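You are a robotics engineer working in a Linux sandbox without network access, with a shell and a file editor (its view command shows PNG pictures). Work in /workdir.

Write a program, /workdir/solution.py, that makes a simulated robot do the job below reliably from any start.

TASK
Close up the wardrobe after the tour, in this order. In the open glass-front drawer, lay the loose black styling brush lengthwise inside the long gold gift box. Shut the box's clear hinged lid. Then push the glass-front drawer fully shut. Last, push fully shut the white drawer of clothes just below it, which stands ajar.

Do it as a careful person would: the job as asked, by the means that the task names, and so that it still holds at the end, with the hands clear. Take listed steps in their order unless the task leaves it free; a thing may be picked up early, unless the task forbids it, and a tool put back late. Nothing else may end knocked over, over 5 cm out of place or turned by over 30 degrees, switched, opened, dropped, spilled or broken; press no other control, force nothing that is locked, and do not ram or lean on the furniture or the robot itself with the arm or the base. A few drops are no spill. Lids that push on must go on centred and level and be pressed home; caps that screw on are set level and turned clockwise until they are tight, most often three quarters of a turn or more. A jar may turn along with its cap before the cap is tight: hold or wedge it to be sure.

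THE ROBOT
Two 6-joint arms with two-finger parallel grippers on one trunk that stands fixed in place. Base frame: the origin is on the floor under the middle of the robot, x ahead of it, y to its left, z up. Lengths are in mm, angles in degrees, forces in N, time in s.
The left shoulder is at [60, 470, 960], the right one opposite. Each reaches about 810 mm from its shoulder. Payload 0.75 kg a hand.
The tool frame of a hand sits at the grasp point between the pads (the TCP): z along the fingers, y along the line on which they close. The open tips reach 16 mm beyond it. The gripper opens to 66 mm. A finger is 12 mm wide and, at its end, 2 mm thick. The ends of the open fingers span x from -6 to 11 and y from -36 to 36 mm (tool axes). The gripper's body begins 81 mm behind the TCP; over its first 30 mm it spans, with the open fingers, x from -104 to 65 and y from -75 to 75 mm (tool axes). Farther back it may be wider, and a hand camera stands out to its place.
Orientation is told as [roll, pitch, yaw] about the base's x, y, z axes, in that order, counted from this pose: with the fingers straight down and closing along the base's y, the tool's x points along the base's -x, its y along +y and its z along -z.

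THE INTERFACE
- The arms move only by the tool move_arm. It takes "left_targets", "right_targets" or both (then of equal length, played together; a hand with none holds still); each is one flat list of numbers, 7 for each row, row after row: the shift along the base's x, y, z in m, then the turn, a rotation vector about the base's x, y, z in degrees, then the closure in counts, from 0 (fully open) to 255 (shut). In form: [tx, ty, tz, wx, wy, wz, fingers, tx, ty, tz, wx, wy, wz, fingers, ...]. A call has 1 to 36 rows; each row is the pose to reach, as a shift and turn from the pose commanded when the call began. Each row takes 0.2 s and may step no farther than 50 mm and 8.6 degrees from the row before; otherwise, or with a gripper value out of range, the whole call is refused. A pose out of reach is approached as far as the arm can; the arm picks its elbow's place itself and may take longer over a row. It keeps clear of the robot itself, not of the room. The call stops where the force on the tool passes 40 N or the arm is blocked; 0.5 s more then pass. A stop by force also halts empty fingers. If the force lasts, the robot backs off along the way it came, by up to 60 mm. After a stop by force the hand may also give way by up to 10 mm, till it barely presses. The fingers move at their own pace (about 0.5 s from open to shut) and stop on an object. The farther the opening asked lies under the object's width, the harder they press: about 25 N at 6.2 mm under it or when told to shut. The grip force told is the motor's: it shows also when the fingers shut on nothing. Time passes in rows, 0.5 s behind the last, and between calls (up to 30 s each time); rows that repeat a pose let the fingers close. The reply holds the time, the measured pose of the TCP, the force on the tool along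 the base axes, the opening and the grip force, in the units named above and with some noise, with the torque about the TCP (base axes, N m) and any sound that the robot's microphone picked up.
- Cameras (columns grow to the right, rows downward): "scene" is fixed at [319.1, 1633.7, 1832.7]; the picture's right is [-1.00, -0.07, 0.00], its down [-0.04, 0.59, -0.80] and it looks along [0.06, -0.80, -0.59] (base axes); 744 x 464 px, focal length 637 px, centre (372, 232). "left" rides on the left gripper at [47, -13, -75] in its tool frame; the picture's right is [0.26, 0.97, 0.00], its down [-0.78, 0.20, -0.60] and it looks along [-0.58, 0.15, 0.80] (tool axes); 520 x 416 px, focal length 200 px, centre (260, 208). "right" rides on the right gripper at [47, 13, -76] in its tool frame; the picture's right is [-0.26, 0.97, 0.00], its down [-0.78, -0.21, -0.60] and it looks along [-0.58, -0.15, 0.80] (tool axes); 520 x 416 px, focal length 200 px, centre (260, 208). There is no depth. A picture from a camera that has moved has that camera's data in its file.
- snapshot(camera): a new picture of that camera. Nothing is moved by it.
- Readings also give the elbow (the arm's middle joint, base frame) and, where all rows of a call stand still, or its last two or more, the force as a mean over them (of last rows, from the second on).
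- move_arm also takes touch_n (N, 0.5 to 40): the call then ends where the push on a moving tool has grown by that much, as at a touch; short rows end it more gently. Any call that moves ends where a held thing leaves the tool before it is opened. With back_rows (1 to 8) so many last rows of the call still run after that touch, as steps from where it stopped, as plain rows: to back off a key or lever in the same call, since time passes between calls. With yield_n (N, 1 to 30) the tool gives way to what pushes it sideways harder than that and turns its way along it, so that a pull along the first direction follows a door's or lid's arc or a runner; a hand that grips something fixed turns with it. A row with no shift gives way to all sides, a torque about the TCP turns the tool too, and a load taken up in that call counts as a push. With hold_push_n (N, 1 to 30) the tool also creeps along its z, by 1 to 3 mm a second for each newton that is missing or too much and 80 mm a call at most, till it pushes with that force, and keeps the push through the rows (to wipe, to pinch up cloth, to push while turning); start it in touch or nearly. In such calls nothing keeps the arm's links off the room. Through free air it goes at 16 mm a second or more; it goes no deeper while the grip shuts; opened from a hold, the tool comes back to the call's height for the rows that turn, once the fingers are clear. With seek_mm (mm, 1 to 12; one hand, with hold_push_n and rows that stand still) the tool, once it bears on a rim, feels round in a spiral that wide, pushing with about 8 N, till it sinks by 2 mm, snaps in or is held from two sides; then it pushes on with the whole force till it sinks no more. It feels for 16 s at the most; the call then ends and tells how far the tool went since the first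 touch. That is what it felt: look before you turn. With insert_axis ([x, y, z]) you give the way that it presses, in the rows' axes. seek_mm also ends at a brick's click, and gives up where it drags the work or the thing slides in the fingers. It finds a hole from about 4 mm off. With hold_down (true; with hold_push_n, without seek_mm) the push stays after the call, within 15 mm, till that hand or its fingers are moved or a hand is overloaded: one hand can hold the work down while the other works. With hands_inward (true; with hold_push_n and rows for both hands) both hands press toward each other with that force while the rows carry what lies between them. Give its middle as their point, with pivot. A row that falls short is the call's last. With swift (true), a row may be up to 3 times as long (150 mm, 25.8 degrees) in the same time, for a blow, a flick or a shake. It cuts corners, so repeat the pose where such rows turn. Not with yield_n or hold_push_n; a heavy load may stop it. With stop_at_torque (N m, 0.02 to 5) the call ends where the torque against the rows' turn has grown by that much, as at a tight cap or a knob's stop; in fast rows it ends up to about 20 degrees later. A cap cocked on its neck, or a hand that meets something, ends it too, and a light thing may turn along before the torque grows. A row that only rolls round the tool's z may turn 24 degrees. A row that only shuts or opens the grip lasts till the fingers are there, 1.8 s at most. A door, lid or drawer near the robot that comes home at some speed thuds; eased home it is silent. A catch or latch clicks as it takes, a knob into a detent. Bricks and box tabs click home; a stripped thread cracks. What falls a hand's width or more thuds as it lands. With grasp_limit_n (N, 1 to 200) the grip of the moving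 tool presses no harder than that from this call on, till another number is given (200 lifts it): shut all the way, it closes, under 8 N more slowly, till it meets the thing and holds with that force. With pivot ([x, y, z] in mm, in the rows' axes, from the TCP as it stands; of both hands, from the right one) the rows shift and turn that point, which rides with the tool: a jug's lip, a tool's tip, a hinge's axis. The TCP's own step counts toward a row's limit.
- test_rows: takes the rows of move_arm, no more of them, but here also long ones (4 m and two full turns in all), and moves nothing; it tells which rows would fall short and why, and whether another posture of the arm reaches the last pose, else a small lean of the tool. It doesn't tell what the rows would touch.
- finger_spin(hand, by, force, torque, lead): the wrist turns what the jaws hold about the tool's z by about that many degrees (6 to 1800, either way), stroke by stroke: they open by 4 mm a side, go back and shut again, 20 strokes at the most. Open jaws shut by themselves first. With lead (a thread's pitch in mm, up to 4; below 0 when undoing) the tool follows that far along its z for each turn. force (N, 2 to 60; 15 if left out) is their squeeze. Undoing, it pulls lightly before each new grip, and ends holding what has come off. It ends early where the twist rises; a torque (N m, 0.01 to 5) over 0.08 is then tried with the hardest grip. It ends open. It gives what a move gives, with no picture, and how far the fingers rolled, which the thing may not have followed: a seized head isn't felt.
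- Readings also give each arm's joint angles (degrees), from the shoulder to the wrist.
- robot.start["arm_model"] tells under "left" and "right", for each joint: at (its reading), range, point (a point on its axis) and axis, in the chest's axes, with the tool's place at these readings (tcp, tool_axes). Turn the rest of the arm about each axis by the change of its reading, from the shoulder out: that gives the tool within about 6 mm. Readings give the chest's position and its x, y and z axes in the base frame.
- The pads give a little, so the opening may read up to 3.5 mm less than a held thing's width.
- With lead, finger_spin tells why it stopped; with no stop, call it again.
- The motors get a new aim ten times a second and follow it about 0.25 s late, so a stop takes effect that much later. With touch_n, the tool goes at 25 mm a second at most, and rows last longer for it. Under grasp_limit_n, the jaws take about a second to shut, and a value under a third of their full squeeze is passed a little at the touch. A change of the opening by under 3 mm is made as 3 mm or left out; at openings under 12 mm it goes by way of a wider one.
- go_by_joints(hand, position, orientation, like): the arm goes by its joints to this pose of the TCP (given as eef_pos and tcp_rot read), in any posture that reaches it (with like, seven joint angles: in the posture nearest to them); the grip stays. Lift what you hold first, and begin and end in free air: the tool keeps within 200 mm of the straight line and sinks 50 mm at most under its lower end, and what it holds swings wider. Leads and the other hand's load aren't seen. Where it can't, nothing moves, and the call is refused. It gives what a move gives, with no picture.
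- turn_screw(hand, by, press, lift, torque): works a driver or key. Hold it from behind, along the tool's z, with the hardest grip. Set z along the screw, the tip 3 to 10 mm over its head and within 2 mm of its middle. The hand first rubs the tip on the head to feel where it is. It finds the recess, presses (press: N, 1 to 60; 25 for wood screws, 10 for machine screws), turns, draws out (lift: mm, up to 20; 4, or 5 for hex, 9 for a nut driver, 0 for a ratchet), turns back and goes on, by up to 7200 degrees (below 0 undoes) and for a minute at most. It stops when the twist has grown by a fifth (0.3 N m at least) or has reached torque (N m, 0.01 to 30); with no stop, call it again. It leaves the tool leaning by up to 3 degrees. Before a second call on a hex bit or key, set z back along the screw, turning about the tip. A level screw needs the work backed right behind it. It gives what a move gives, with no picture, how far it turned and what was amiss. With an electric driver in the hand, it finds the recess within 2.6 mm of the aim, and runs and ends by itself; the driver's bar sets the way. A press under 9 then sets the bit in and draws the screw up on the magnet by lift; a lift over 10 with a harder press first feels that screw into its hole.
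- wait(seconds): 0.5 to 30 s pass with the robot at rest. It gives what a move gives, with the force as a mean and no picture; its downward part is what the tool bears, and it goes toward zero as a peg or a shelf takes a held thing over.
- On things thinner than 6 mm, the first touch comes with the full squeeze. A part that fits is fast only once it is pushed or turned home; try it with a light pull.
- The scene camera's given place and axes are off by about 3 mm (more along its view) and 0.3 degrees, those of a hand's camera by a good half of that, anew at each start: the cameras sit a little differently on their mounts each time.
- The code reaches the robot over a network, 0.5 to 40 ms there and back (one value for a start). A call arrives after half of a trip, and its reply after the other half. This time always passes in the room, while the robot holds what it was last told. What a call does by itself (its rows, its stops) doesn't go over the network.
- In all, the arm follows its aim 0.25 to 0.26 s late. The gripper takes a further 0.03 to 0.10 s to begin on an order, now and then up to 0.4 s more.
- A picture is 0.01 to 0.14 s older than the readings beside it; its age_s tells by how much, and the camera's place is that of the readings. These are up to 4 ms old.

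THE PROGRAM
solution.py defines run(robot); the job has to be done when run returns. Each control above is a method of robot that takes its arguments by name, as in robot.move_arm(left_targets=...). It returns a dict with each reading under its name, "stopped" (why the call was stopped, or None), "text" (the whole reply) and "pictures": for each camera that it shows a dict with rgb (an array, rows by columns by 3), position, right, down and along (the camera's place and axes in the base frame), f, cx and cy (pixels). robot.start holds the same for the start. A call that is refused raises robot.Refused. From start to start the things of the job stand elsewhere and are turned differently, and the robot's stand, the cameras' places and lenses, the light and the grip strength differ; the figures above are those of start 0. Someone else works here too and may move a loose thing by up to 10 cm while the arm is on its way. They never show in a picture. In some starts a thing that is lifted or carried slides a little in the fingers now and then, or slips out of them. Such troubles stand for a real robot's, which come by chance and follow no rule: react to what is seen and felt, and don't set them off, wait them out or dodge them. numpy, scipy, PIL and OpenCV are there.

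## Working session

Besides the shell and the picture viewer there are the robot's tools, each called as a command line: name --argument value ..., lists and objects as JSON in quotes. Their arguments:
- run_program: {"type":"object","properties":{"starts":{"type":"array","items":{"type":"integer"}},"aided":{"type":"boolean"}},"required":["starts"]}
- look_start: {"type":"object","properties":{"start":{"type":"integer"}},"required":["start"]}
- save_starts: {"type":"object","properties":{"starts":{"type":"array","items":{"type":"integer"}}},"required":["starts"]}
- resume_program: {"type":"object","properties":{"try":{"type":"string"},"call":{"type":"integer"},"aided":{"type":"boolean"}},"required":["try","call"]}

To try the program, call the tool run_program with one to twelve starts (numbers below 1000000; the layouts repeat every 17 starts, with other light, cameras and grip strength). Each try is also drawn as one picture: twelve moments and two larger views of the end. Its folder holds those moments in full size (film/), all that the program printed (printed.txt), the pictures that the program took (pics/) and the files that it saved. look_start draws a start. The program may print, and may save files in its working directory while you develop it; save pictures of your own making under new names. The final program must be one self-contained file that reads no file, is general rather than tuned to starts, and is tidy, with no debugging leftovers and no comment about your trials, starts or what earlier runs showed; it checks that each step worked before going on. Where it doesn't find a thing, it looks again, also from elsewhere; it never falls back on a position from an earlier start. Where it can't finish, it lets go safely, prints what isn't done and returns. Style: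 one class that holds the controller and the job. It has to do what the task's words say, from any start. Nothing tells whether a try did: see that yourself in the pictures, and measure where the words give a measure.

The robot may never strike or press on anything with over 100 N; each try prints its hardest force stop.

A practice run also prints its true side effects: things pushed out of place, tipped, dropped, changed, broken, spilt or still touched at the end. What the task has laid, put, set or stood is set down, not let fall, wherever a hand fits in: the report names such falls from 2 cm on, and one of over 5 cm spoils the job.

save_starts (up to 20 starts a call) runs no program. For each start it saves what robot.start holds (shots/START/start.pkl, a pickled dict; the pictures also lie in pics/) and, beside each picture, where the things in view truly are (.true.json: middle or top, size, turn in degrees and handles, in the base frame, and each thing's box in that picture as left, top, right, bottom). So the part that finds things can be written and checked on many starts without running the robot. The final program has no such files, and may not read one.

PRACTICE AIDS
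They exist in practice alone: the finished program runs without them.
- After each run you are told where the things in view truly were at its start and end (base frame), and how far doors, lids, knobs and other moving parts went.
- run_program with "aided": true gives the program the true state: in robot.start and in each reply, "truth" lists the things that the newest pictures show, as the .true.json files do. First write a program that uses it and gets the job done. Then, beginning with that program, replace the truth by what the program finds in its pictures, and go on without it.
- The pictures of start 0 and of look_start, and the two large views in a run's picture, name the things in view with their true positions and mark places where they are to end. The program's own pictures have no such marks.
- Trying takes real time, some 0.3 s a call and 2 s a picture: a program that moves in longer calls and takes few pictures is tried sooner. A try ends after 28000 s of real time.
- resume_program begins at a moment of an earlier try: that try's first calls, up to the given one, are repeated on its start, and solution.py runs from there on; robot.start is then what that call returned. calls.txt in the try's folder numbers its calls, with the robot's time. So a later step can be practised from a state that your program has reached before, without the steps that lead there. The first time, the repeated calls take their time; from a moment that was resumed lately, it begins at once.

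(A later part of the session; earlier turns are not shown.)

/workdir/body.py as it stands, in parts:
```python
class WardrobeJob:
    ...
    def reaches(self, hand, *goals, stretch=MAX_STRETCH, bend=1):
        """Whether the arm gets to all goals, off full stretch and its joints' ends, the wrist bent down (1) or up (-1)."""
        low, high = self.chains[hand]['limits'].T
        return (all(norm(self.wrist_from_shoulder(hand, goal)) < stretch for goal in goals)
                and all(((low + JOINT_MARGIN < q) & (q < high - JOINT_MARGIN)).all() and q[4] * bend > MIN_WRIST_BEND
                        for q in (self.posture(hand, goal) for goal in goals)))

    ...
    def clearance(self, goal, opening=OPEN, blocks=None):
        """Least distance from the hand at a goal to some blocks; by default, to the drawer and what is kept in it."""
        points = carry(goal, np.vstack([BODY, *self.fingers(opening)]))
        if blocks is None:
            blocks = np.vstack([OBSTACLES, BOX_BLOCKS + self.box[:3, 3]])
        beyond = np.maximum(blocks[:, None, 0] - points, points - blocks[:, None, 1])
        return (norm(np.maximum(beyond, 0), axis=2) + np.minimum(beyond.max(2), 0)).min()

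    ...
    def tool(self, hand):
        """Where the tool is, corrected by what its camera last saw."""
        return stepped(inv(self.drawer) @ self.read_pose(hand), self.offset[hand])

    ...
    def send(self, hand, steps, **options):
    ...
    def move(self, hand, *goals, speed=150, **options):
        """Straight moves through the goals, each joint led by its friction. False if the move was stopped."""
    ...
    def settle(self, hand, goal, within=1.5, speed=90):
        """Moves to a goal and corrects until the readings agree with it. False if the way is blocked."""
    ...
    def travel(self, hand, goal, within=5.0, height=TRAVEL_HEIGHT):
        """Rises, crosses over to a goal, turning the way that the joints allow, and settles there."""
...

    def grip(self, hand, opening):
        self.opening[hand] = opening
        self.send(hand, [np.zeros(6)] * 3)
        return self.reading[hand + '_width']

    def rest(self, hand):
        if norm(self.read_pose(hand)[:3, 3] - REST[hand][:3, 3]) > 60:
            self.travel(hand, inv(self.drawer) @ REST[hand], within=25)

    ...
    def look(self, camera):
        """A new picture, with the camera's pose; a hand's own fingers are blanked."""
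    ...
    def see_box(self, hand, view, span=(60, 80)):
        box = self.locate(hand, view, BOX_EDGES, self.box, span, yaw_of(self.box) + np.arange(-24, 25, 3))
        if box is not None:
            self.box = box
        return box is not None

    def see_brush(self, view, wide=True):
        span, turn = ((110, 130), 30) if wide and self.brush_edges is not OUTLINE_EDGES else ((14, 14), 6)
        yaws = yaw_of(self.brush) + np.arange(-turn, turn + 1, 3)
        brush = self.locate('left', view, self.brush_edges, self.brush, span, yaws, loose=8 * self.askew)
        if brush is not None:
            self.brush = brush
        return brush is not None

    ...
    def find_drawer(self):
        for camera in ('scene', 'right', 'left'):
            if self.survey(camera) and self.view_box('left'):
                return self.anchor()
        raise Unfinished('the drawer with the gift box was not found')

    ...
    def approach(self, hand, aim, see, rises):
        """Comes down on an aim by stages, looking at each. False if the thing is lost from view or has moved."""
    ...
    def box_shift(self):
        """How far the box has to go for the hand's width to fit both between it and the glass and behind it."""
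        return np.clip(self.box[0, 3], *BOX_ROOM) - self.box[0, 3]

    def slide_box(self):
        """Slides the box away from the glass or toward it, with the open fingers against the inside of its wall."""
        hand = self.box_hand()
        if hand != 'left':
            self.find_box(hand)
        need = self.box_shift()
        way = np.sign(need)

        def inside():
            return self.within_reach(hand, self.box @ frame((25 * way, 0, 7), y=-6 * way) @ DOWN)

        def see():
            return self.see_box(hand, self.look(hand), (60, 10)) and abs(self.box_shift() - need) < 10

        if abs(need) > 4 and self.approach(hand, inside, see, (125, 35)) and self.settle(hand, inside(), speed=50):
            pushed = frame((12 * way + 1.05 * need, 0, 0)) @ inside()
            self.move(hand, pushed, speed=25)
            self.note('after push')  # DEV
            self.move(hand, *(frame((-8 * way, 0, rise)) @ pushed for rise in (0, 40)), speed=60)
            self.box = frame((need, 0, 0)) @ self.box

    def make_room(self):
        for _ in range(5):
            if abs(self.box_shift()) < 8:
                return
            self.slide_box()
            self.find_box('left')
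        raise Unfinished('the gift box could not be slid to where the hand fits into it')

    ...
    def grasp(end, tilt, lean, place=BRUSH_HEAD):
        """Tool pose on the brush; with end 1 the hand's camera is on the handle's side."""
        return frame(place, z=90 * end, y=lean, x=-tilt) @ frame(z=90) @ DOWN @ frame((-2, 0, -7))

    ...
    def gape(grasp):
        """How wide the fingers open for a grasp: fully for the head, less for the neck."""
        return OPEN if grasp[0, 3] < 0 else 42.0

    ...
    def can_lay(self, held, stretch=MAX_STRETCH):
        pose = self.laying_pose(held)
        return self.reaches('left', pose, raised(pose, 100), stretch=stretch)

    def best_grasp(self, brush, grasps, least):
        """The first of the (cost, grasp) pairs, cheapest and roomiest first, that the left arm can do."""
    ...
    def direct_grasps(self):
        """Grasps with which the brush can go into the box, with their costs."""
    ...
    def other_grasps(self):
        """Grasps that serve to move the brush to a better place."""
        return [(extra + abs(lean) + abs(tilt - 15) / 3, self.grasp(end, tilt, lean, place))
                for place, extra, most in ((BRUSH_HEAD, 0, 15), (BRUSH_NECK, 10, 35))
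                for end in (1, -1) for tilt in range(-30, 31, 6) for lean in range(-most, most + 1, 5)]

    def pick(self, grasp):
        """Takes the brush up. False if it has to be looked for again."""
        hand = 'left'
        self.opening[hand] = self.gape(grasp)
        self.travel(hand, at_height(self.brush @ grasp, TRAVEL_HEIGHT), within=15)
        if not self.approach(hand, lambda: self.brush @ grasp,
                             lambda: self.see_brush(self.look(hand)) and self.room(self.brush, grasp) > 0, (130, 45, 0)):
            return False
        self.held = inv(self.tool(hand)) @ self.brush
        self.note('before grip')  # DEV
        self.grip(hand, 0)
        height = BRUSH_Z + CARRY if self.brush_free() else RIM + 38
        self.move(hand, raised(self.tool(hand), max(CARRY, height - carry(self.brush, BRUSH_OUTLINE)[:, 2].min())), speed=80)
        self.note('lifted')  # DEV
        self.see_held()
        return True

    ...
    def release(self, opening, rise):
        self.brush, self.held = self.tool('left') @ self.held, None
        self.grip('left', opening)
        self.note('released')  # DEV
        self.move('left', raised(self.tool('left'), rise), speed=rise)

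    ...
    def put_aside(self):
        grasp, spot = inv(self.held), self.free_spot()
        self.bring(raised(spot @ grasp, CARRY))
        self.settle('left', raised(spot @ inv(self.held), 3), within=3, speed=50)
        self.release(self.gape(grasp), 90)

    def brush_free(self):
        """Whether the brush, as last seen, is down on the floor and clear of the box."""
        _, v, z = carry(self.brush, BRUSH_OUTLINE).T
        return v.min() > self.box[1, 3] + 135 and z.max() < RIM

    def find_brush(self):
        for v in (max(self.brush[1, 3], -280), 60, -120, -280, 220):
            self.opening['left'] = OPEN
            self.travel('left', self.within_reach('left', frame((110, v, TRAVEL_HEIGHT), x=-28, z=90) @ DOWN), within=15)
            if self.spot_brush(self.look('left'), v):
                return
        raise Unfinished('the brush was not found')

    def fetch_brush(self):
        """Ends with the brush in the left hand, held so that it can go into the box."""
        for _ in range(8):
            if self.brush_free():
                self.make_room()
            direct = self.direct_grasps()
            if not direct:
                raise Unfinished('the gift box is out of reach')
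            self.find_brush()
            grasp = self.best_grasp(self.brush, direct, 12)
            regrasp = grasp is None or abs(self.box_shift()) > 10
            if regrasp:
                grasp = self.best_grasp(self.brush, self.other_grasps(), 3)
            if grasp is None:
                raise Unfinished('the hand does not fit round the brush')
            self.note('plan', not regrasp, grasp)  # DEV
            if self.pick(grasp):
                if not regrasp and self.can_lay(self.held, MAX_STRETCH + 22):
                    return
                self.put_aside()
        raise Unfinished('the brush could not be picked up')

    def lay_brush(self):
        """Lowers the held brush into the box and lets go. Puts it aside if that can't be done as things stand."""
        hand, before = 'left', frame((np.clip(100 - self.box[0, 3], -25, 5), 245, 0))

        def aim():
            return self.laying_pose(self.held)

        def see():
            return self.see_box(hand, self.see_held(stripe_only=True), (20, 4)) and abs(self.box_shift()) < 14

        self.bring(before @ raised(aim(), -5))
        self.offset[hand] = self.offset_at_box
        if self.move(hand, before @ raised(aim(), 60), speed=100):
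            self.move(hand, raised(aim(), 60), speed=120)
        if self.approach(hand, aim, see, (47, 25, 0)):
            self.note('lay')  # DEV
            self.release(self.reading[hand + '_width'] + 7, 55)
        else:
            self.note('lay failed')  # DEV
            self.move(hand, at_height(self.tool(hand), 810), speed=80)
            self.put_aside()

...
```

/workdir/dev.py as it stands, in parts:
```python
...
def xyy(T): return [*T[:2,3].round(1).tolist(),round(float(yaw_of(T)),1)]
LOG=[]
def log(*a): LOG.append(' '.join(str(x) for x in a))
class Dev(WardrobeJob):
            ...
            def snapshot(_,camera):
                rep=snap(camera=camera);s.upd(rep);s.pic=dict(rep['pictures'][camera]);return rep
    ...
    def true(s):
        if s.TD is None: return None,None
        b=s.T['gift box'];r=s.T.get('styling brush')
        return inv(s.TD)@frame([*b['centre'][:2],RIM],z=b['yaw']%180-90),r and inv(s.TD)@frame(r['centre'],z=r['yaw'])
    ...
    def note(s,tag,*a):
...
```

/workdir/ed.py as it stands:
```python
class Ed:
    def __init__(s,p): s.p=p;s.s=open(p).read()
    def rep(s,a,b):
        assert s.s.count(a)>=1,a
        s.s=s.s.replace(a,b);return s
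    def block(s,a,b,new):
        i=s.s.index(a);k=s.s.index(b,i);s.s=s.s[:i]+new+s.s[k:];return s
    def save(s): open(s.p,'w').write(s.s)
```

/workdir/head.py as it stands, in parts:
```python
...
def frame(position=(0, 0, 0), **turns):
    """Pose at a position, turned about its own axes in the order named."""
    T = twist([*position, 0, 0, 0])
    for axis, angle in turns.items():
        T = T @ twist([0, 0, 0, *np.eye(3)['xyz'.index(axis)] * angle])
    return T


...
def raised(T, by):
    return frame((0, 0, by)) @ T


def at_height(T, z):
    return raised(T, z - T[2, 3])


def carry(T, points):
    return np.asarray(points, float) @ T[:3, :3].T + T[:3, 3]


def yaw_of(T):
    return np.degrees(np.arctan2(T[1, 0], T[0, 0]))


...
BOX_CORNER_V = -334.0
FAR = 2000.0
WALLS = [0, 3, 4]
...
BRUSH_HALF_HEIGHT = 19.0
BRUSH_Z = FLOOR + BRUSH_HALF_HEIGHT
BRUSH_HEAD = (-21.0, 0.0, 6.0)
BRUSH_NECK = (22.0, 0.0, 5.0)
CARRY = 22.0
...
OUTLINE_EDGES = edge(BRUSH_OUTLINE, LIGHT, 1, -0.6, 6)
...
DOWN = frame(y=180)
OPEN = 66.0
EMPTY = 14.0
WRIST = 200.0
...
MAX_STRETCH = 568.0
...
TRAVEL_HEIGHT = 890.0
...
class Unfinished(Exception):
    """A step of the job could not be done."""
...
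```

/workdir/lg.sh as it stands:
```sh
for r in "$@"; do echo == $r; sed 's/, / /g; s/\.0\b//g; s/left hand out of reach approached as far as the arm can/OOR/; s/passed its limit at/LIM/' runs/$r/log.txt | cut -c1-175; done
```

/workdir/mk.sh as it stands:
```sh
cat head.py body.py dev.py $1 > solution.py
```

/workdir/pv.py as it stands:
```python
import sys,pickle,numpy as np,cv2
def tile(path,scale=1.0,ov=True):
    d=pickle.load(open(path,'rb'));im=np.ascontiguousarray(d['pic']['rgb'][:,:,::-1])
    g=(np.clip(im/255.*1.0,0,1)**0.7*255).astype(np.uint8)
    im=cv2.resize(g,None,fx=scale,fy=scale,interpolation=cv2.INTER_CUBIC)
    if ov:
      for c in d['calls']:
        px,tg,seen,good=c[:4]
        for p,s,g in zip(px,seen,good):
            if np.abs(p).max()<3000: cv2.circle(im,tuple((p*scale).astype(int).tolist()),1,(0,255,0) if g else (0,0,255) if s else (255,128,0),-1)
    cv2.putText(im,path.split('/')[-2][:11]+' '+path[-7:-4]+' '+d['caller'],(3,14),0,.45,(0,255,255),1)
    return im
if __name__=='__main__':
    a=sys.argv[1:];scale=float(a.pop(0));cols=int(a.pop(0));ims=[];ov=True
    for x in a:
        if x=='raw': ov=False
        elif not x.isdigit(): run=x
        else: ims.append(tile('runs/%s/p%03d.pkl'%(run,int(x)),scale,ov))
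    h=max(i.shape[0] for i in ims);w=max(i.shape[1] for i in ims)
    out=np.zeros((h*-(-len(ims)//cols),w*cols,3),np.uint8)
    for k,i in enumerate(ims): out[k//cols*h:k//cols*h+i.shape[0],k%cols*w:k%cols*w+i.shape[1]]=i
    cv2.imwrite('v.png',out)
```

```bash
cd /workdir && python - <<'E'
from ed import Ed
e=Ed('body.py')
e.rep('''        def see():
            return self.see_box(hand, self.look(hand), (60, 10)) and abs(self.box_shift() - need) < 10

''','''        def see():
            return self.see_box(hand, self.look(hand), (60, 10))

''')
e.rep('''            pushed = frame((12 * way + 1.05 * need''','''            need = way * np.clip(way * self.box_shift() + 10, min(abs(need), 15), abs(need))
            pushed = frame((12 * way + 1.05 * need''')
e.block("    def grip(self","    def rest(",'''    def grip(self, opening, **options):
        self.opening['left'] = opening
        self.send('left', [np.zeros(6)] * 3, **options)

''')
e.rep("        self.grip(hand, 0)\n","        self.grip(0, grasp_limit_n=5)\n        self.grip(0, grasp_limit_n=200)\n")
e.rep("self.grip('left', opening)","self.grip(opening)")
e.rep('''    def fetch_brush(self):
        """Ends with the brush in the left hand, held so that it can go into the box."""
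        for _ in range(8):''','''    def tip_flat(self):
        """Strokes the shut fingers across the brush, just over its height when flat, which tips it if it stands on its side."""
        hand, flat = 'left', frame((*self.brush[:2, 3], BRUSH_Z), z=yaw_of(self.brush))
        way = np.sign((MIDDLE - carry(flat, BRUSH_HEAD)[0]) * flat[0, 1])
        stroke, strokes = frame((0, 60 * way, 0)), []
        for end, tilt, lean in itertools.product((1, -1), range(-24, 25, 12), range(-35, 36, 5)):
            start = self.grasp(end, tilt, lean, (-42, -27 * way, BRUSH_HALF_HEIGHT + 1)) @ frame((0, 0, -9))
            poses = [flat @ start, flat @ stroke @ start]
            room = min(self.clearance(pose, 0) for pose in poses)
            strokes.append((abs(lean) + abs(tilt) / 2 + 5 * max(0, 12 - room) + 25 * (poses[0][1, 0] > 0), room, poses))
        for _, room, (start, end) in sorted(strokes, key=lambda entry: entry[0]):
            if room > 0 and self.reaches(hand, start, end, at_height(start, TRAVEL_HEIGHT)):
                offset, self.opening[hand] = self.offset[hand], 0
                self.travel(hand, at_height(start, TRAVEL_HEIGHT), within=15)
                self.offset[hand] = offset
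                if self.settle(hand, raised(start, 25), within=3) and self.settle(hand, start, speed=40):
                    self.move(hand, end, speed=40)
                self.note('stroked')  # DEV
                return self.move(hand, raised(self.tool(hand), 60), speed=80)

    def fetch_brush(self):
        """Ends with the brush in the left hand, held so that it can go into the box."""
        for _ in range(8):''')
e.save()
h=Ed('head.py');h.rep("EMPTY = 14.0","EMPTY = 6.0").rep("BRUSH_NECK = (22.0","BRUSH_NECK = (28.0").rep("FAR = 2000.0","MIDDLE = 100.0\nFAR = 2000.0").save()
E
cat > x5.py <<'E'

def run(robot):
    j=Dev(robot);h='left'
    def p(tag):
        j.look('left');r=j.reading;t=j.T['styling brush'];print(tag,r['time'],r['left_width'],r['left_gripper_force'],xyy(j.true()[1]),t['tilt'])
    j.grip(0,grasp_limit_n=5);p('soft');j.grip(0,grasp_limit_n=200);p('hard')
    j.grip(42);p('open')
    j.find_drawer()
    for k in range(9):
        j.find_brush()
        if 40<j.T['styling brush']['tilt']<140:
            j.tip_flat();p('TIP');continue
        g=j.best_grasp(j.brush,[(abs(t-15),j.grasp(e,t,l,BRUSH_NECK)) for e in(1,-1) for t in range(-30,31,6) for l in (-30,30)],3)
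        j.opening[h]=42;j.travel(h,at_height(j.brush@g,TRAVEL_HEIGHT),within=15)
        if not j.approach(h,lambda:j.brush@g,lambda:j.see_brush(j.look(h)),(130,45,0)): print('no');continue
        if k%3<2: j.grip(0,grasp_limit_n=5)
        j.grip(0,grasp_limit_n=200);p('gentle' if k%3<2 else 'fast');j.grip(42)
    open('log.txt','w').write('\n'.join(LOG))
E
sh mk.sh x5.py
```

```text
(no output)
```

resume_program --try "024_start36" --call 73 --aided true

```text
start 36: the program ran to its end; ended at 239 s after 129 calls; force stops 1, the hardest at 40 N; side effects: none; picture: runs/026_start36/film.png
truly, at the start (base frame, mm): styling brush middle [335.0, 258.0, 705.0], turned 132.0 degrees; gift box middle [356.0, -124.0, 717.0], turned -85.0 degrees; gift box lid middle [419.0, -119.0, 794.0], turned to 110.0 degrees (shut 0.0, open 130.0); glass-front drawer middle [544.0, 228.0, 709.0], slid to 360.0 (shut 0.0, open 420.0); mascara tube middle [346.0, 3.0, 694.0], turned -84.0 degrees; headphones middle [618.0, -112.0, 722.0], turned -85.0 degrees; battery case middle [514.0, 90.0, 728.0], turned -84.0 degrees; rolled socks middle [692.0, 292.0, 905.0], turned -84.0 degrees; rolled belt middle [718.0, 113.0, 899.0], turned -85.0 degrees; microphone case middle [528.0, 437.0, 781.0], turned -81.0 degrees
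truly, at the end (base frame, mm): styling brush middle [357.0, 285.0, 705.0], turned 124.0 degrees; gift box middle [388.0, -120.0, 717.0], turned -85.0 degrees; gift box lid middle [466.0, -115.0, 786.0], turned to 130.0 degrees (shut 0.0, open 130.0); glass-front drawer middle [544.0, 228.0, 709.0], slid to 360.0 (shut 0.0, open 420.0); sweater drawer middle [775.0, 249.0, 523.0], slid to 90.0 (shut 0.0, open 420.0); memory card case middle [397.0, 496.0, 708.0], turned -85.0 degrees; microphone case middle [528.0, 437.0, 781.0], turned -81.0 degrees; ring light case middle [597.0, 449.0, 723.0], turned -85.0 degrees; battery case middle [514.0, 90.0, 728.0], turned -84.0 degrees; mascara tube middle [346.0, 3.0, 694.0], turned -84.0 degrees; camera middle [675.0, 140.0, 730.0], turned -75.0 degrees; rolled socks middle [682.0, 401.0, 905.0], turned -91.0 degrees; rolled socks middle [692.0, 292.0, 905.0], turned -84.0 degrees; rolled socks middle [672.0, 511.0, 905.0], turned -98.0 degrees
truly, parts that move: gift box lid turns from 0 (shut) to 130 (open) degrees: 110 at the start, 110 to 130 on the way, 130 at the end; glass-front drawer slides from 0 (shut) to 420 (open) mm: 360 at the start, 360 to 360 on the way, 360 at the end; sweater drawer slides from 0 (shut) to 420 (open) mm: 90 at the start, 90 to 90 on the way, 90 at the end
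soft 98.1 27.3 4.4 [56.0, 139.3, 89.8] 1
hard 99.3 15.9 27.0 [55.6, 135.3, 94.8] 35
open 100.7 41.9 0.0 [66.1, 129.3, 96.8] 0
no
gentle 128.6 17.3 26.0 [63.8, 126.5, 98.8] 27
fast 142.9 15.7 27.3 [68.5, 122.1, 99.8] 27
gentle 160.3 12.0 25.5 [70.7, 113.8, 100.8] 35
gentle 176.9 15.2 25.4 [78.9, 105.0, 101.8] 26
fast 191.3 0.0 21.1 [77.7, 91.1, 103.8] 0
gentle 208.2 15.0 27.0 [75.3, 87.3, 106.8] 30
gentle 224.0 17.3 26.7 [87.0, 83.2, 114.8] 22
fast 237.7 13.3 27.0 [90.5, 77.9, 116.8] 38
```

```bash
cd /workdir && python - <<'E'
from ed import Ed
e=Ed('body.py')
e.rep("        self.grip(0, grasp_limit_n=5)\n        self.grip(0, grasp_limit_n=200)\n","""        for force in (5, 12, 200):
            self.grip(0, grasp_limit_n=force)
        if self.reading['left_width'] < self.gape(grasp) - 27 - 5 * (self.gape(grasp) < OPEN):
            self.release(self.gape(grasp), 60)
            return False
""")
e.block("    def fetch_brush(self):","    def lay_brush(",'''    def fetch_brush(self):
        """Ends with the brush in the left hand, held so that it can go into the box."""
        misses = 0
        for _ in range(8):
            if self.brush_free():
                self.make_room()
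            direct = self.direct_grasps()
            if not direct:
                raise Unfinished('the gift box is out of reach')
            self.find_brush()
            if self.brush_free() and (misses > 1 or self.brush_edges is OUTLINE_EDGES):
                self.tip_flat()
                self.find_brush()
            grasp = self.best_grasp(self.brush, direct, 12)
            regrasp = grasp is None or abs(self.box_shift()) > 10
            if regrasp:
                grasp = self.best_grasp(self.brush, self.other_grasps(), 3)
            if grasp is None:
                raise Unfinished('the hand does not fit round the brush')
            self.note('plan', not regrasp, grasp)  # DEV
            if not self.pick(grasp):
                misses += 1
            elif not regrasp and self.can_lay(self.held, MAX_STRETCH + 22):
                return
            else:
                misses = 0
                self.put_aside()
        raise Unfinished('the brush could not be picked up')

''')
e.save()
E
cat > x5.py <<'E'

def run(robot):
    j=Dev(robot);h='left';rng=np.random.default_rng(int(abs(sum(robot.start['left_contact_force']))*1000))
    def p(tag):
        j.robot.snapshot(camera='left');t=j.T['styling brush'];log('=====',tag);print(tag,np.round(xyy(j.true()[1])).astype(int),t['tilt'],end=' ')
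    def side():
        g=None
        for l in rng.permutation([-30,30]):
            c=[(abs(t-10),j.grasp(e,t,l,BRUSH_NECK),j.grasp(e,t,-l*1.3,BRUSH_NECK)) for e in(1,-1) for t in range(-30,31,6)]
            g=j.best_grasp(j.brush,[(a,b) for a,b,d in c if j.room(j.brush,d)>3 and j.reaches(h,j.brush@d)],3)
            if g is not None: break
        if g is None: print('noside',end=' ');return
        g2=[d for a,b,d in c if b is g][0]
        j.opening[h]=42;j.travel(h,at_height(j.brush@g,TRAVEL_HEIGHT),within=15)
        if not j.approach(h,lambda:j.brush@g,lambda:j.see_brush(j.look(h)),(130,45,0)): return
        j.grip(0,grasp_limit_n=4);j.move(h,raised(j.brush@g2,1),speed=40);j.grip(42,grasp_limit_n=200);j.move(h,raised(j.tool(h),50))
    def shove():
        b=j.brush;way=rng.choice([-1,-1,1]);x=rng.uniform(-45,-15)
        c=carry(b,(x,0,0));goal=rng.uniform(42,62) if way<0 else rng.uniform(138,160)
        def P(u): return frame((u,c[1],697),y=-way*8,x=-15,z=90)@DOWN@frame((0,0,-16))
        j.opening[h]=0;j.travel(h,raised(P(c[0]-way*45),50));j.settle(h,P(c[0]-way*45));j.settle(h,P(goal-way*32),speed=40);j.move(h,P(goal-way*45),raised(P(goal-way*45),60))
    try:
        j.find_drawer()
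        for k in range(7):
            n=len(LOG)
            for _ in range(3):
                try: j.fetch_brush();j.put_aside();break
                except Slipped: log('PLAN SLIP')
            print('->',' | '.join(l.replace('PLAN direct ','').replace('.0','').replace('False end','').replace('True end','D').replace('tilt ','t').replace('lean ','l').replace('room ','r') if l[:4]=='PLAN' else 'stroke' for l in LOG[n:] if l[:4]=='PLAN' or 'stroked' in l))
            if k==6: break
            j.find_brush()
            if k%3==0: side();p('side')
            else: shove();p('shove')
    except Exception as e: print(repr(e));log(traceback.format_exc()[-600:])
    open('log.txt','w').write('\n'.join(LOG))
E
sh mk.sh x5.py
```

```text
(no output)
```

run_program --starts '[30,36,42]' --aided true

```text
start 30: the program ran to its end; ended at 293 s after 255 calls; force stops 0; side effects: none; picture: runs/027_start30/film.png
truly, at the start (base frame, mm): styling brush middle [354.0, 492.0, 705.0], turned 125.0 degrees; gift box middle [313.0, 78.0, 717.0], turned -92.0 degrees; gift box lid middle [376.0, 74.0, 794.0], turned to 110.0 degrees (shut 0.0, open 130.0); glass-front drawer middle [545.0, 403.0, 709.0], slid to 360.0 (shut 0.0, open 420.0); mascara tube middle [320.0, 205.0, 694.0], turned -91.0 degrees; headphones middle [575.0, 56.0, 722.0], turned -92.0 degrees; battery case middle [498.0, 269.0, 728.0], turned -91.0 degrees; microphone case middle [555.0, 613.0, 781.0], turned -88.0 degrees; rolled socks middle [700.0, 447.0, 905.0], turned -91.0 degrees; rolled belt middle [703.0, 266.0, 899.0], turned -92.0 degrees; rolled socks middle [704.0, 557.0, 905.0], turned -98.0 degrees; memory card case middle [433.0, 687.0, 708.0],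 turned -92.0 degrees
truly, at the end (base frame, mm): styling brush middle [302.0, 513.0, 705.0], turned 96.0 degrees; gift box middle [343.0, 75.0, 717.0], turned -92.0 degrees; gift box lid middle [421.0, 71.0, 786.0], turned to 130.0 degrees (shut 0.0, open 130.0); glass-front drawer middle [546.0, 403.0, 709.0], slid to 359.0 (shut 0.0, open 420.0); sweater drawer middle [777.0, 394.0, 523.0], slid to 90.0 (shut 0.0, open 420.0); memory card case middle [434.0, 687.0, 708.0], turned -92.0 degrees; microphone case middle [558.0, 613.0, 781.0], turned -87.0 degrees; battery case middle [499.0, 269.0, 728.0], turned -91.0 degrees; mascara tube middle [321.0, 205.0, 694.0], turned -91.0 degrees; filter wallet middle [344.0, 784.0, 689.0], turned -92.0 degrees; ring light case middle [627.0, 615.0, 723.0], turned -92.0 degrees; rolled socks middle [700.0, 447.0, 905.0], turned -91.0 degrees; rolled socks middle [704.0, 557.0, 905.0], turned -98.0 degrees; camera middle [665.0, 298.0, 730.0], turned -82.0 degrees; rolled socks middle [708.0, 667.0, 905.0], turned -105.0 degrees; rolled belt middle [703.0, 266.0, 899.0], turned -92.0 degrees
truly, parts that move: gift box lid turns from 0 (shut) to 130 (open) degrees: 110 at the start, 110 to 130 on the way, 130 at the end; glass-front drawer slides from 0 (shut) to 420 (open) mm: 360 at the start, 359 to 360 on the way, 359 at the end; sweater drawer slides from 0 (shut) to 420 (open) mm: 90 at the start, 90 to 90 on the way, 90 at the end
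->  -1 x -19 t-0 l0 r17 | D -1 x -16 t25 l-3 r22 |  -1 x -18 t12 l15 r16 | D -1 x -16 t25 l-0 r21
noside side [ 99 109  88] 0 -> D -1 x -16 t25 l-3 r21 | PLAN SLIP | D -1 x -16 t25 l-0 r19
shove [ 36 101  98] 0 Unfinished('the brush could not be picked up')

start 36: the program ran to its end; ended at 380 s after 271 calls; force stops 7, the hardest at 86 N; side effects: none; picture: runs/027_start36/film.png
truly, at the start (base frame, mm): styling brush middle [335.0, 258.0, 705.0], turned 132.0 degrees; gift box middle [356.0, -124.0, 717.0], turned -85.0 degrees; gift box lid middle [419.0, -119.0, 794.0], turned to 110.0 degrees (shut 0.0, open 130.0); glass-front drawer middle [544.0, 228.0, 709.0], slid to 360.0 (shut 0.0, open 420.0); mascara tube middle [346.0, 3.0, 694.0], turned -84.0 degrees; headphones middle [618.0, -112.0, 722.0], turned -85.0 degrees; battery case middle [514.0, 90.0, 728.0], turned -84.0 degrees; rolled socks middle [692.0, 292.0, 905.0], turned -84.0 degrees; rolled belt middle [718.0, 113.0, 899.0], turned -85.0 degrees; microphone case middle [528.0, 437.0, 781.0], turned -81.0 degrees
truly, at the end (base frame, mm): styling brush middle [302.0, 303.0, 710.0], turned 87.0 degrees; gift box middle [388.0, -121.0, 717.0], turned -85.0 degrees; gift box lid middle [466.0, -116.0, 786.0], turned to 130.0 degrees (shut 0.0, open 130.0); glass-front drawer middle [544.0, 228.0, 709.0], slid to 359.9 (shut 0.0, open 420.0); sweater drawer middle [775.0, 249.0, 523.0], slid to 90.0 (shut 0.0, open 420.0); memory card case middle [397.0, 496.0, 708.0], turned -85.0 degrees; filter wallet middle [295.0, 580.0, 689.0], turned -85.0 degrees; microphone case middle [528.0, 437.0, 781.0], turned -81.0 degrees; ring light case middle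 [597.0, 449.0, 723.0], turned -85.0 degrees; battery case middle [514.0, 90.0, 728.0], turned -84.0 degrees; mascara tube middle [347.0, 3.0, 694.0], turned -84.0 degrees; rolled socks middle [682.0, 401.0, 905.0], turned -91.0 degrees; rolled socks middle [692.0, 292.0, 905.0], turned -84.0 degrees; rolled socks middle [672.0, 511.0, 905.0], turned -98.0 degrees; camera middle [675.0, 140.0, 730.0], turned -75.0 degrees
truly, parts that move: gift box lid turns from 0 (shut) to 130 (open) degrees: 110 at the start, 110 to 130 on the way, 130 at the end; glass-front drawer slides from 0 (shut) to 420 (open) mm: 360 at the start, 355.7 to 360 on the way, 359.9 at the end; sweater drawer slides from 0 (shut) to 420 (open) mm: 90 at the start, 90 to 90 on the way, 90 at the end
->  -1 x -20 t-6 l5 r19 | D 1 x -26 t30 l3 r13
noside side [103  64  88] 0 -> D 1 x -26 t30 l-0 r15 |  -1 x -18 t6 l15 r15 | D 1 x -26 t30 l3 r15
shove [107 100  89] 0 -> D 1 x -26 t30 l-0 r16
shove [59 96 88] 0 Unfinished('the brush could not be picked up')

start 42: the program ran to its end; ended at 423 s after 306 calls; force stops 0; side effects: none; picture: runs/027_start42/film.png
truly, at the start (base frame, mm): styling brush middle [322.0, 278.0, 705.0], turned -94.0 degrees; gift box middle [326.0, -100.0, 717.0], turned -88.0 degrees; gift box lid middle [389.0, -98.0, 794.0], turned to 110.0 degrees (shut 0.0, open 130.0); glass-front drawer middle [531.0, 243.0, 709.0], slid to 360.0 (shut 0.0, open 420.0); mascara tube middle [323.0, 27.0, 694.0], turned -87.0 degrees; headphones middle [589.0, -100.0, 722.0], turned -88.0 degrees; battery case middle [494.0, 106.0, 728.0], turned -87.0 degrees; rolled socks middle [682.0, 299.0, 905.0], turned -87.0 degrees; microphone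 case middle [524.0, 453.0, 781.0], turned -84.0 degrees; rolled socks middle [677.0, 409.0, 905.0], turned -94.0 degrees; rolled belt middle [699.0, 120.0, 899.0], turned -87.0 degrees
truly, at the end (base frame, mm): styling brush middle [346.0, 332.0, 710.0], turned -122.0 degrees; gift box middle [356.0, -100.0, 717.0], turned -88.0 degrees; gift box lid middle [421.0, -98.0, 794.0], turned to 111.0 degrees (shut 0.0, open 130.0); glass-front drawer middle [531.0, 243.0, 709.0], slid to 360.0 (shut 0.0, open 420.0); sweater drawer middle [762.0, 253.0, 523.0], slid to 90.0 (shut 0.0, open 420.0); mascara tube middle [323.0, 27.0, 694.0], turned -87.0 degrees; battery case middle [494.0, 106.0, 728.0], turned -87.0 degrees; headphones middle [589.0, -100.0, 722.0], turned -88.0 degrees; rolled belt middle [699.0, 120.0, 899.0], turned -87.0 degrees; camera middle [658.0, 148.0, 730.0], turned -78.0 degrees; plug charger middle [714.0, 1.0, 698.0], turned -58.0 degrees; wristwatch middle [788.0, -76.0, 885.0], turned 2.0 degrees; folded sweater middle [671.0, -9.0, 570.0], turned -88.0 degrees
truly, parts that move: gift box lid turns from 0 (shut) to 130 (open) degrees: 110 at the start, 110 to 111 on the way, 111 at the end; glass-front drawer slides from 0 (shut) to 420 (open) mm: 360 at the start, 360 to 360 on the way, 360 at the end; sweater drawer slides from 0 (shut) to 420 (open) mm: 90 at the start, 90 to 90 on the way, 90 at the end
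-> D 1 x -26 t30 l9 r17
noside side [108  51 -85] 0 -> D 1 x -26 t25 l-0 r20
shove [ 87  46 -64] 0 -> D -1 x -16 t30 l-0 r17
shove [ 81  49 -61] 0 -> D -1 x -16 t30 l-3 r17
noside side [ 94  52 -86] 0 -> D 1 x -26 t25 l6 r19
shove [ 78  42 -69] 0 -> D -1 x -16 t30 l-9 r16
shove [ 61  48 -71] 0 Unfinished('the hand does not fit round the brush')
```

```bash
cd /workdir && for r in 027_start30 027_start36 027_start42; do sh lg.sh $r | tac | sed '/=====/q' | tac | sed -E 's/box \[[^]]*\] t[0-9]+ lid [0-9.]+ //; s/ q \[[^]]*\]//; s/ gl [0-9.]+//' | head -34 | cut -c1-150; echo; done
```

```text
===== shove
 40 l brush z889 sc 0.69 sh 0.79 [50.4 84.7 102.8] true [35.5 101.4 98] off [-2.1 0.9 -4.1 1.8 0.8 2] 
PLAN direct False end -1 x -21 tilt -18 lean 15 room 5
 41 l brush z849 sc 0.62 sh 0.82 [44.4 90 102.7] true [35.5 101.4 98] off [4.6 3.9 1.9 3.8 -1.6 1.5] 
 42 l brush z882 sc 0.71 sh 0.79 [49.8 85.6 102.9] true [35.5 101.4 98] off [-1.8 0.6 -4.3 2 0.8 2.1] 
PLAN direct False end -1 x -21 tilt -18 lean 15 room 4
 43 l brush z852 sc 0.61 sh 0.80 [43.3 89.9 102.3] true [35.5 101.4 98] off [4.5 4.1 3.3 3.4 -1.2 1.2] 
 44 l brush z882 sc 0.71 sh 0.75 [49.9 85.4 102.8] true [35.5 101.4 98] off [-1.4 0.3 -3.9 1.9 0.8 1.9] 
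  > stroked 186 [96 53.3 739.5] F [-14.1 -0.5 5.1] w 0 brush [35.5 101.4 98 705] t0
 45 l brush z885 sc 0.70 sh 0.78 [49.9 84.9 102.8] true [35.5 101.4 98] off [-1.3 0.5 -3.8 2 0.7 2] 
PLAN direct False end -1 x -21 tilt -18 lean 15 room 4
 46 l brush z850 sc 0.61 sh 0.81 [43.4 89.7 102.7] true [35.5 101.4 98] off [4.1 3.7 2.6 3.5 -1.4 1.6] 
 47 l brush z883 sc 0.71 sh 0.79 [49.6 84.6 102.9] true [35.5 101.4 98] off [-1.7 0.6 -3.1 1.8 0.8 2.1] 
  > stroked 207 [96.3 55.7 736.4] F [-13.4 -2.4 5.3] w 0 brush [35.5 101.4 98 705] t0
 48 l brush z887 sc 0.72 sh 0.81 [49.5 84 102.9] true [35.5 101.4 98] off [-1.1 0.3 -3.7 1.8 0.8 2] 
PLAN direct False end -1 x -21 tilt -18 lean 15 room 4
 49 l brush z852 sc 0.61 sh 0.81 [42.8 88.9 102.4] true [35.5 101.4 98] off [4.5 3 4.1 3.2 -1.2 1.2] 
 50 l brush z883 sc 0.72 sh 0.81 [49.7 84.6 102.7] true [35.5 101.4 98] off [-1.2 0.2 -3.5 1.9 0.8 1.9] 
  > stroked 227 [96.3 56.8 736.1] F [-13.1 -2.3 5.8] w 0 brush [35.5 101.4 98 705] t0
 51 l brush z888 sc 0.70 sh 0.79 [49.8 84.2 102.7] true [35.5 101.4 98] off [-0.9 0.3 -3.2 1.9 0.7 2] 
PLAN direct False end -1 x -21 tilt -18 lean 15 room 4
 52 l brush z851 sc 0.61 sh 0.80 [43.3 89.4 102.5] true [35.5 101.4 98] off [4.3 3.6 2.5 3.6 -1.3 1.4] 
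 53 l brush z883 sc 0.71 sh 0.80 [49.6 84.6 102.7] true [35.5 101.4 98] off [-1.3 0.5 -3.4 1.9 0.9 1.9] 
  > stroked 246.5 [97.8 52.3 736.8] F [-13.8 -1.1 6.3] w 0 brush [35.5 101.4 98 705] t0
 54 l brush z887 sc 0.70 sh 0.74 [49.7 84.4 102.8] true [35.5 101.4 98] off [-1.1 0.3 -4.3 1.9 0.9 2] 
PLAN direct False end -1 x -21 tilt -18 lean 15 room 4
 55 l brush z849 sc 0.62 sh 0.82 [42 88.9 102.4] true [35.5 101.4 98] off [4.3 3.2 3.9 3.1 -0.9 1.2] 
 56 l brush z885 sc 0.72 sh 0.80 [50.2 84.4 102.8] true [35.5 101.4 98] off [-1.6 0.2 -3.8 1.8 0.7 2] 
  > stroked 265.2 [97.9 50.4 738.4] F [-13.2 -0.7 4.8] w 0 brush [35.5 101.4 98 705] t0
 57 l brush z888 sc 0.71 sh 0.75 [49.7 85.6 102.7] true [35.5 101.4 98] off [-1.2 0.9 -4.6 2 0.8 1.9] 
PLAN direct False end -1 x -21 tilt -18 lean 15 room 4
 58 l brush z853 sc 0.60 sh 0.81 [42.5 89.4 102.3] true [35.5 101.4 98] off [4.2 3.6 4.7 3.1 -0.9 1.1] 
 59 l brush z883 sc 0.72 sh 0.77 [49.8 84.9 102.8] true [35.5 101.4 98] off [-1.6 0.4 -4.5 1.9 0.8 2.1] 
  > stroked 284.3 [95.2 51.3 737] F [-14 0.2 4.9] w 0 brush [35.5 101.4 98 705] t0

===== shove
 43 l brush z887 sc 0.83 sh 0.82 [54.5 91 89] true [59 95.8 87.8] off [-2.2 -0.6 -3.6 0.9 -0.3 -1.5] 
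PLAN direct False end -1 x 31 tilt 12 lean 25 room 15
 44 l brush z841 sc 0.52 sh 0.97 [55.9 92.4 88.9] true [59 95.8 87.8] off [-3.5 0.4 -3.6 -0.4 -0.6 -2.2] 
 45 l brush z761 sc 0.52 sh 0.66 [56.2 92.5 88.5] true [59 95.8 87.8] off [-6.6 -0.7 -3.5 -0.2 0.4 -1.1] 
 46 l brush z714 sc 0.47 sh 0.75 [56.7 92.9 88.8] true [59 95.8 87.8] off [-7.5 -1 -4.3 -0.2 -0.2 -2.2] 
  > before grip 240.6 [59.3 124.4 715.5] F [-10.7 2.2 6.5] w 42 brush [59 95.8 87.8 705] t0
PLAN SLIP
LIE 0.51 0.52
 47 l brush z890 sc 0.52 sh 0.51 [40.6 19.8 -106.1] true [48.1 96.8 81.8] off [1.2 -1.4 -0.5 -0.7 -0.8 -1.1] z 740 p 28 r -0 tz 710 t58
PLAN direct False end 1 x 23 tilt 30 lean 25 room 3
 48 l brush z867 sc 0.37 sh 0.50 [-63.1 71.4 -113] true [48.1 96.8 81.8] off [-0.4 0 -1.4 -1.2 -0.2 -2] z 745 p 28 r -3 tz 710 t58
LIE 0.47 0.48
 49 l brush z893 sc 0.48 sh 0.43 [39.5 13.4 -105.9] true [48.1 96.8 81.8] off [2.3 -2.4 1.6 -1.2 -0.7 -0.7] z 738 p 28 r -0 tz 710 t58
PLAN direct False end 1 x 24 tilt 18 lean 35 room 4
 50 l brush z864 sc 0.49 sh 0.32 False true [48.1 96.8 81.8] off [0 0 0 0 0 0] 
LIE 0.46 0.46
 51 l brush z889 sc 0.38 sh 0.39 False true [48.1 96.8 81.8] off [0 0 0 0 0 0] 
LIE 0.46 0.45
 52 l brush z892 sc 0.38 sh 0.34 False true [48.1 96.8 81.8] off [0 0 0 0 0 0] 
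LIE 0.48 0.48
 53 l brush z884 sc 0.52 sh 0.47 [40.7 52.1 92.1] true [48.1 96.8 81.8] off [1.1 -3.8 1.4 -0.8 -0.2 -0.7] z 742 p 17 r 1 tz 710 t58
PLAN direct False end -1 x 31 tilt 6 lean 30 room 12
 54 l brush z874 sc 0.61 sh 0.44 [37.8 75.1 86.1] true [48.1 96.8 81.8] off [0.5 -0.3 0.3 -1.4 -0.6 -1.7] z 742 p 16 r 1 tz 710 t58
 55 l brush z790 sc 0.51 sh 0.42 [44 114.4 91.1] true [48.1 96.8 81.8] off [-0 -0.4 1.4 -1.5 -0.3 -1.7] z 735 p 14 r -0 tz 710 t58
LIE 0.51 0.51
 56 l brush z888 sc 0.43 sh 0.36 False true [48.1 96.8 81.8] off [0 0 0 0 0 0] 
LIE 0.47 0.45
 57 l brush z888 sc 0.39 sh 0.39 False true [48.1 96.8 81.8] off [0 0 0 0 0 0] 
LIE 0.25 0.48
 58 l brush z888 sc 0.52 sh 0.46 [40.6 52 91.7] true [48.1 96.8 81.8] off [1.3 -3.8 1.9 -0.9 -0.3 -0.7] z 742 p 16 r 0 tz 710 t58
PLAN direct False end -1 x 31 tilt 6 lean 30 room 12
 59 l brush z877 sc 0.60 sh 0.50 [38.1 83.7 81.1] true [48.1 96.8 81.8] off [4.8 -4.7 5.4 -3.1 -0.7 -0.1] z 728 p -14 r 0 tz 710 t58
 60 l brush z789 sc 0.30 sh 0.47 [15.6 145.8 85] true [48.1 96.8 81.8] off [5.1 -4.3 4.9 -3.1 -0.8 -0.2] z 730 p -12 r -0 tz 710 t58

===== shove
 49 l brush z898 sc 0.77 sh 0.80 [60.2 69.8 -72.8] true [61.3 48.2 -70.6] off [-2.7 1 6.1 0.1 1.3 2.8] 
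PLAN direct False end 1 x 26 tilt -0 lean 20 room 18
 50 l brush z849 sc 0.36 sh 0.94 [55.4 67.2 -75.8] true [61.3 48.2 -70.6] off [-10.2 4.9 2.4 1.6 3 0.9] 
 51 l brush z759 sc 0.66 sh 0.89 [55.5 66.5 -75.9] true [61.3 48.2 -70.6] off [-9.7 9.2 -0.1 2.1 2.6 0.8] 
 52 l brush z719 sc 0.66 sh 0.62 [55.3 64.9 -76.2] true [61.3 48.2 -70.6] off [-9.5 10 2.6 -0.2 2.9 0.7] 
  > before grip 253.2 [63.6 40.9 716.6] F [-10.7 7.2 6.4] w 41.7 brush [61.3 48.2 -70.6 705] t0
  > lifted 258.8 [61.7 41 735.2] F [11.6 -6.1 -12.8] w 23 brush [58.2 47.3 -71.6 720] t11
 53 held sh 0.86 w 23 [4.9 -0.2 -1.4 0.6 -9.1 -0.8]
 54 held sh 0.64 w 22.1 [2.3 0.3 -1.9 3.3 -7.3 3.4]
  > released 265.7 [100.4 78.5 718.2] F [-10.6 7.4 6.1] w 42.1 brush [98.4 93.5 -76.6 708] t67
LIE 0.52 0.44
 55 l brush z894 sc 0.65 sh 0.63 [97.6 122.9 -84.2] true [98.4 93.5 -76.6] off [-4.4 0.8 1.3 0.7 1.3 1.4] 
  > stroked 283.2 [127.5 165.8 740.8] F [-11.5 3 5.8] w 0 brush [101.6 97.4 -124.6 710] t58
LIE 0.52 0.50
 56 l brush z892 sc 0.44 sh 0.42 False true [101.6 97.4 -124.6] off [0 0 0 0 0 0] 
LIE 0.45 0.42
 57 l brush z889 sc 0.38 sh 0.36 False true [101.6 97.4 -124.6] off [0 0 0 0 0 0] 
LIE 0.17 0.36
 58 l brush z886 sc 0.38 sh 0.37 False true [101.6 97.4 -124.6] off [0 0 0 0 0 0] 
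LIE 0.24 0.42
 59 l brush z881 sc 0.42 sh 0.29 False true [101.6 97.4 -124.6] off [0 0 0 0 0 0] 
LIE 0.54 0.58
 60 l brush z903 sc 0.58 sh 0.44 [85 135.2 -125.1] true [101.6 97.4 -124.6] off [0.4 0.7 1.1 0.6 0.7 2.4] z 724 p 16 r -0 tz 710 t58
PLAN direct True end 1 x -26 tilt 30 lean -0 room 30
 61 l brush z877 sc 0.77 sh 0.50 [86.3 134.6 -127.7] true [101.6 97.4 -124.6] off [-1.7 5.6 4.8 2.2 0.6 2.1] z 715 p -1 r -0 tz 710 t58
LIE 0.52 0.51
 62 l brush z889 sc 0.44 sh 0.42 False true [101.6 97.4 -124.6] off [0 0 0 0 0 0] 
LIE 0.44 0.42
 63 l brush z890 sc 0.37 sh 0.35 False true [101.6 97.4 -124.6] off [0 0 0 0 0 0] 
LIE 0.18 0.37
 64 l brush z889 sc 0.40 sh 0.42 [60.8 -239.1 -104.4] true [101.6 97.4 -124.6] off [-2 -3.6 3.7 -1.8 -0.7 -1.3] z 746 p 33 r -2 tz 710 t58
PLAN direct False end 1 x -26 tilt 30 lean 5 room 6
 65 l brush z898 sc 0.33 sh 0.23 False true [101.6 97.4 -124.6] off [0 0 0 0 0 0] 
```

```bash
cd /workdir && python pv.py 0.8 4 raw 027_start36 47 53 54 55 027_start42 55 56 60 61 027_start30 40 41 024_start36 22 26; sh lg.sh 027_start36 | grep '!!' | cut -c1-120
```

```text
  !! 181.3 left [301.6 279.4 774.7] [-2.2 0.7 3.7] row 8 (left hand):  LIM 74 N (the r []
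  !! 182.4 left [301.3 278.5 774.9] [-2.5 0.8 2.3] row 3 (left hand):  LIM 56 N (the r []
  !! 183.4 left [301.6 276.2 775.7] [-3 0.6 0.8] row 2 (left hand):  LIM 59 N (the r []
  !! 184.5 left [304.3 272.8 778] [0.3 1.5 -7.8] row 3 (left hand):  LIM 86 N (the r []
  !! 185.6 left [304 273.4 777] [0.7 3.3 5.6] row 3 (left hand):  LIM 64 N (the r []
  !! 186.7 left [305.1 273.7 777] [0.5 0.5 4.4] row 3 (left hand):  LIM 55 N (the r []
  !! 187.6 left [305.6 272.2 777.6] [-3.8 0.7 2.5] row 2 (left hand):  LIM 58 N (the r []
```

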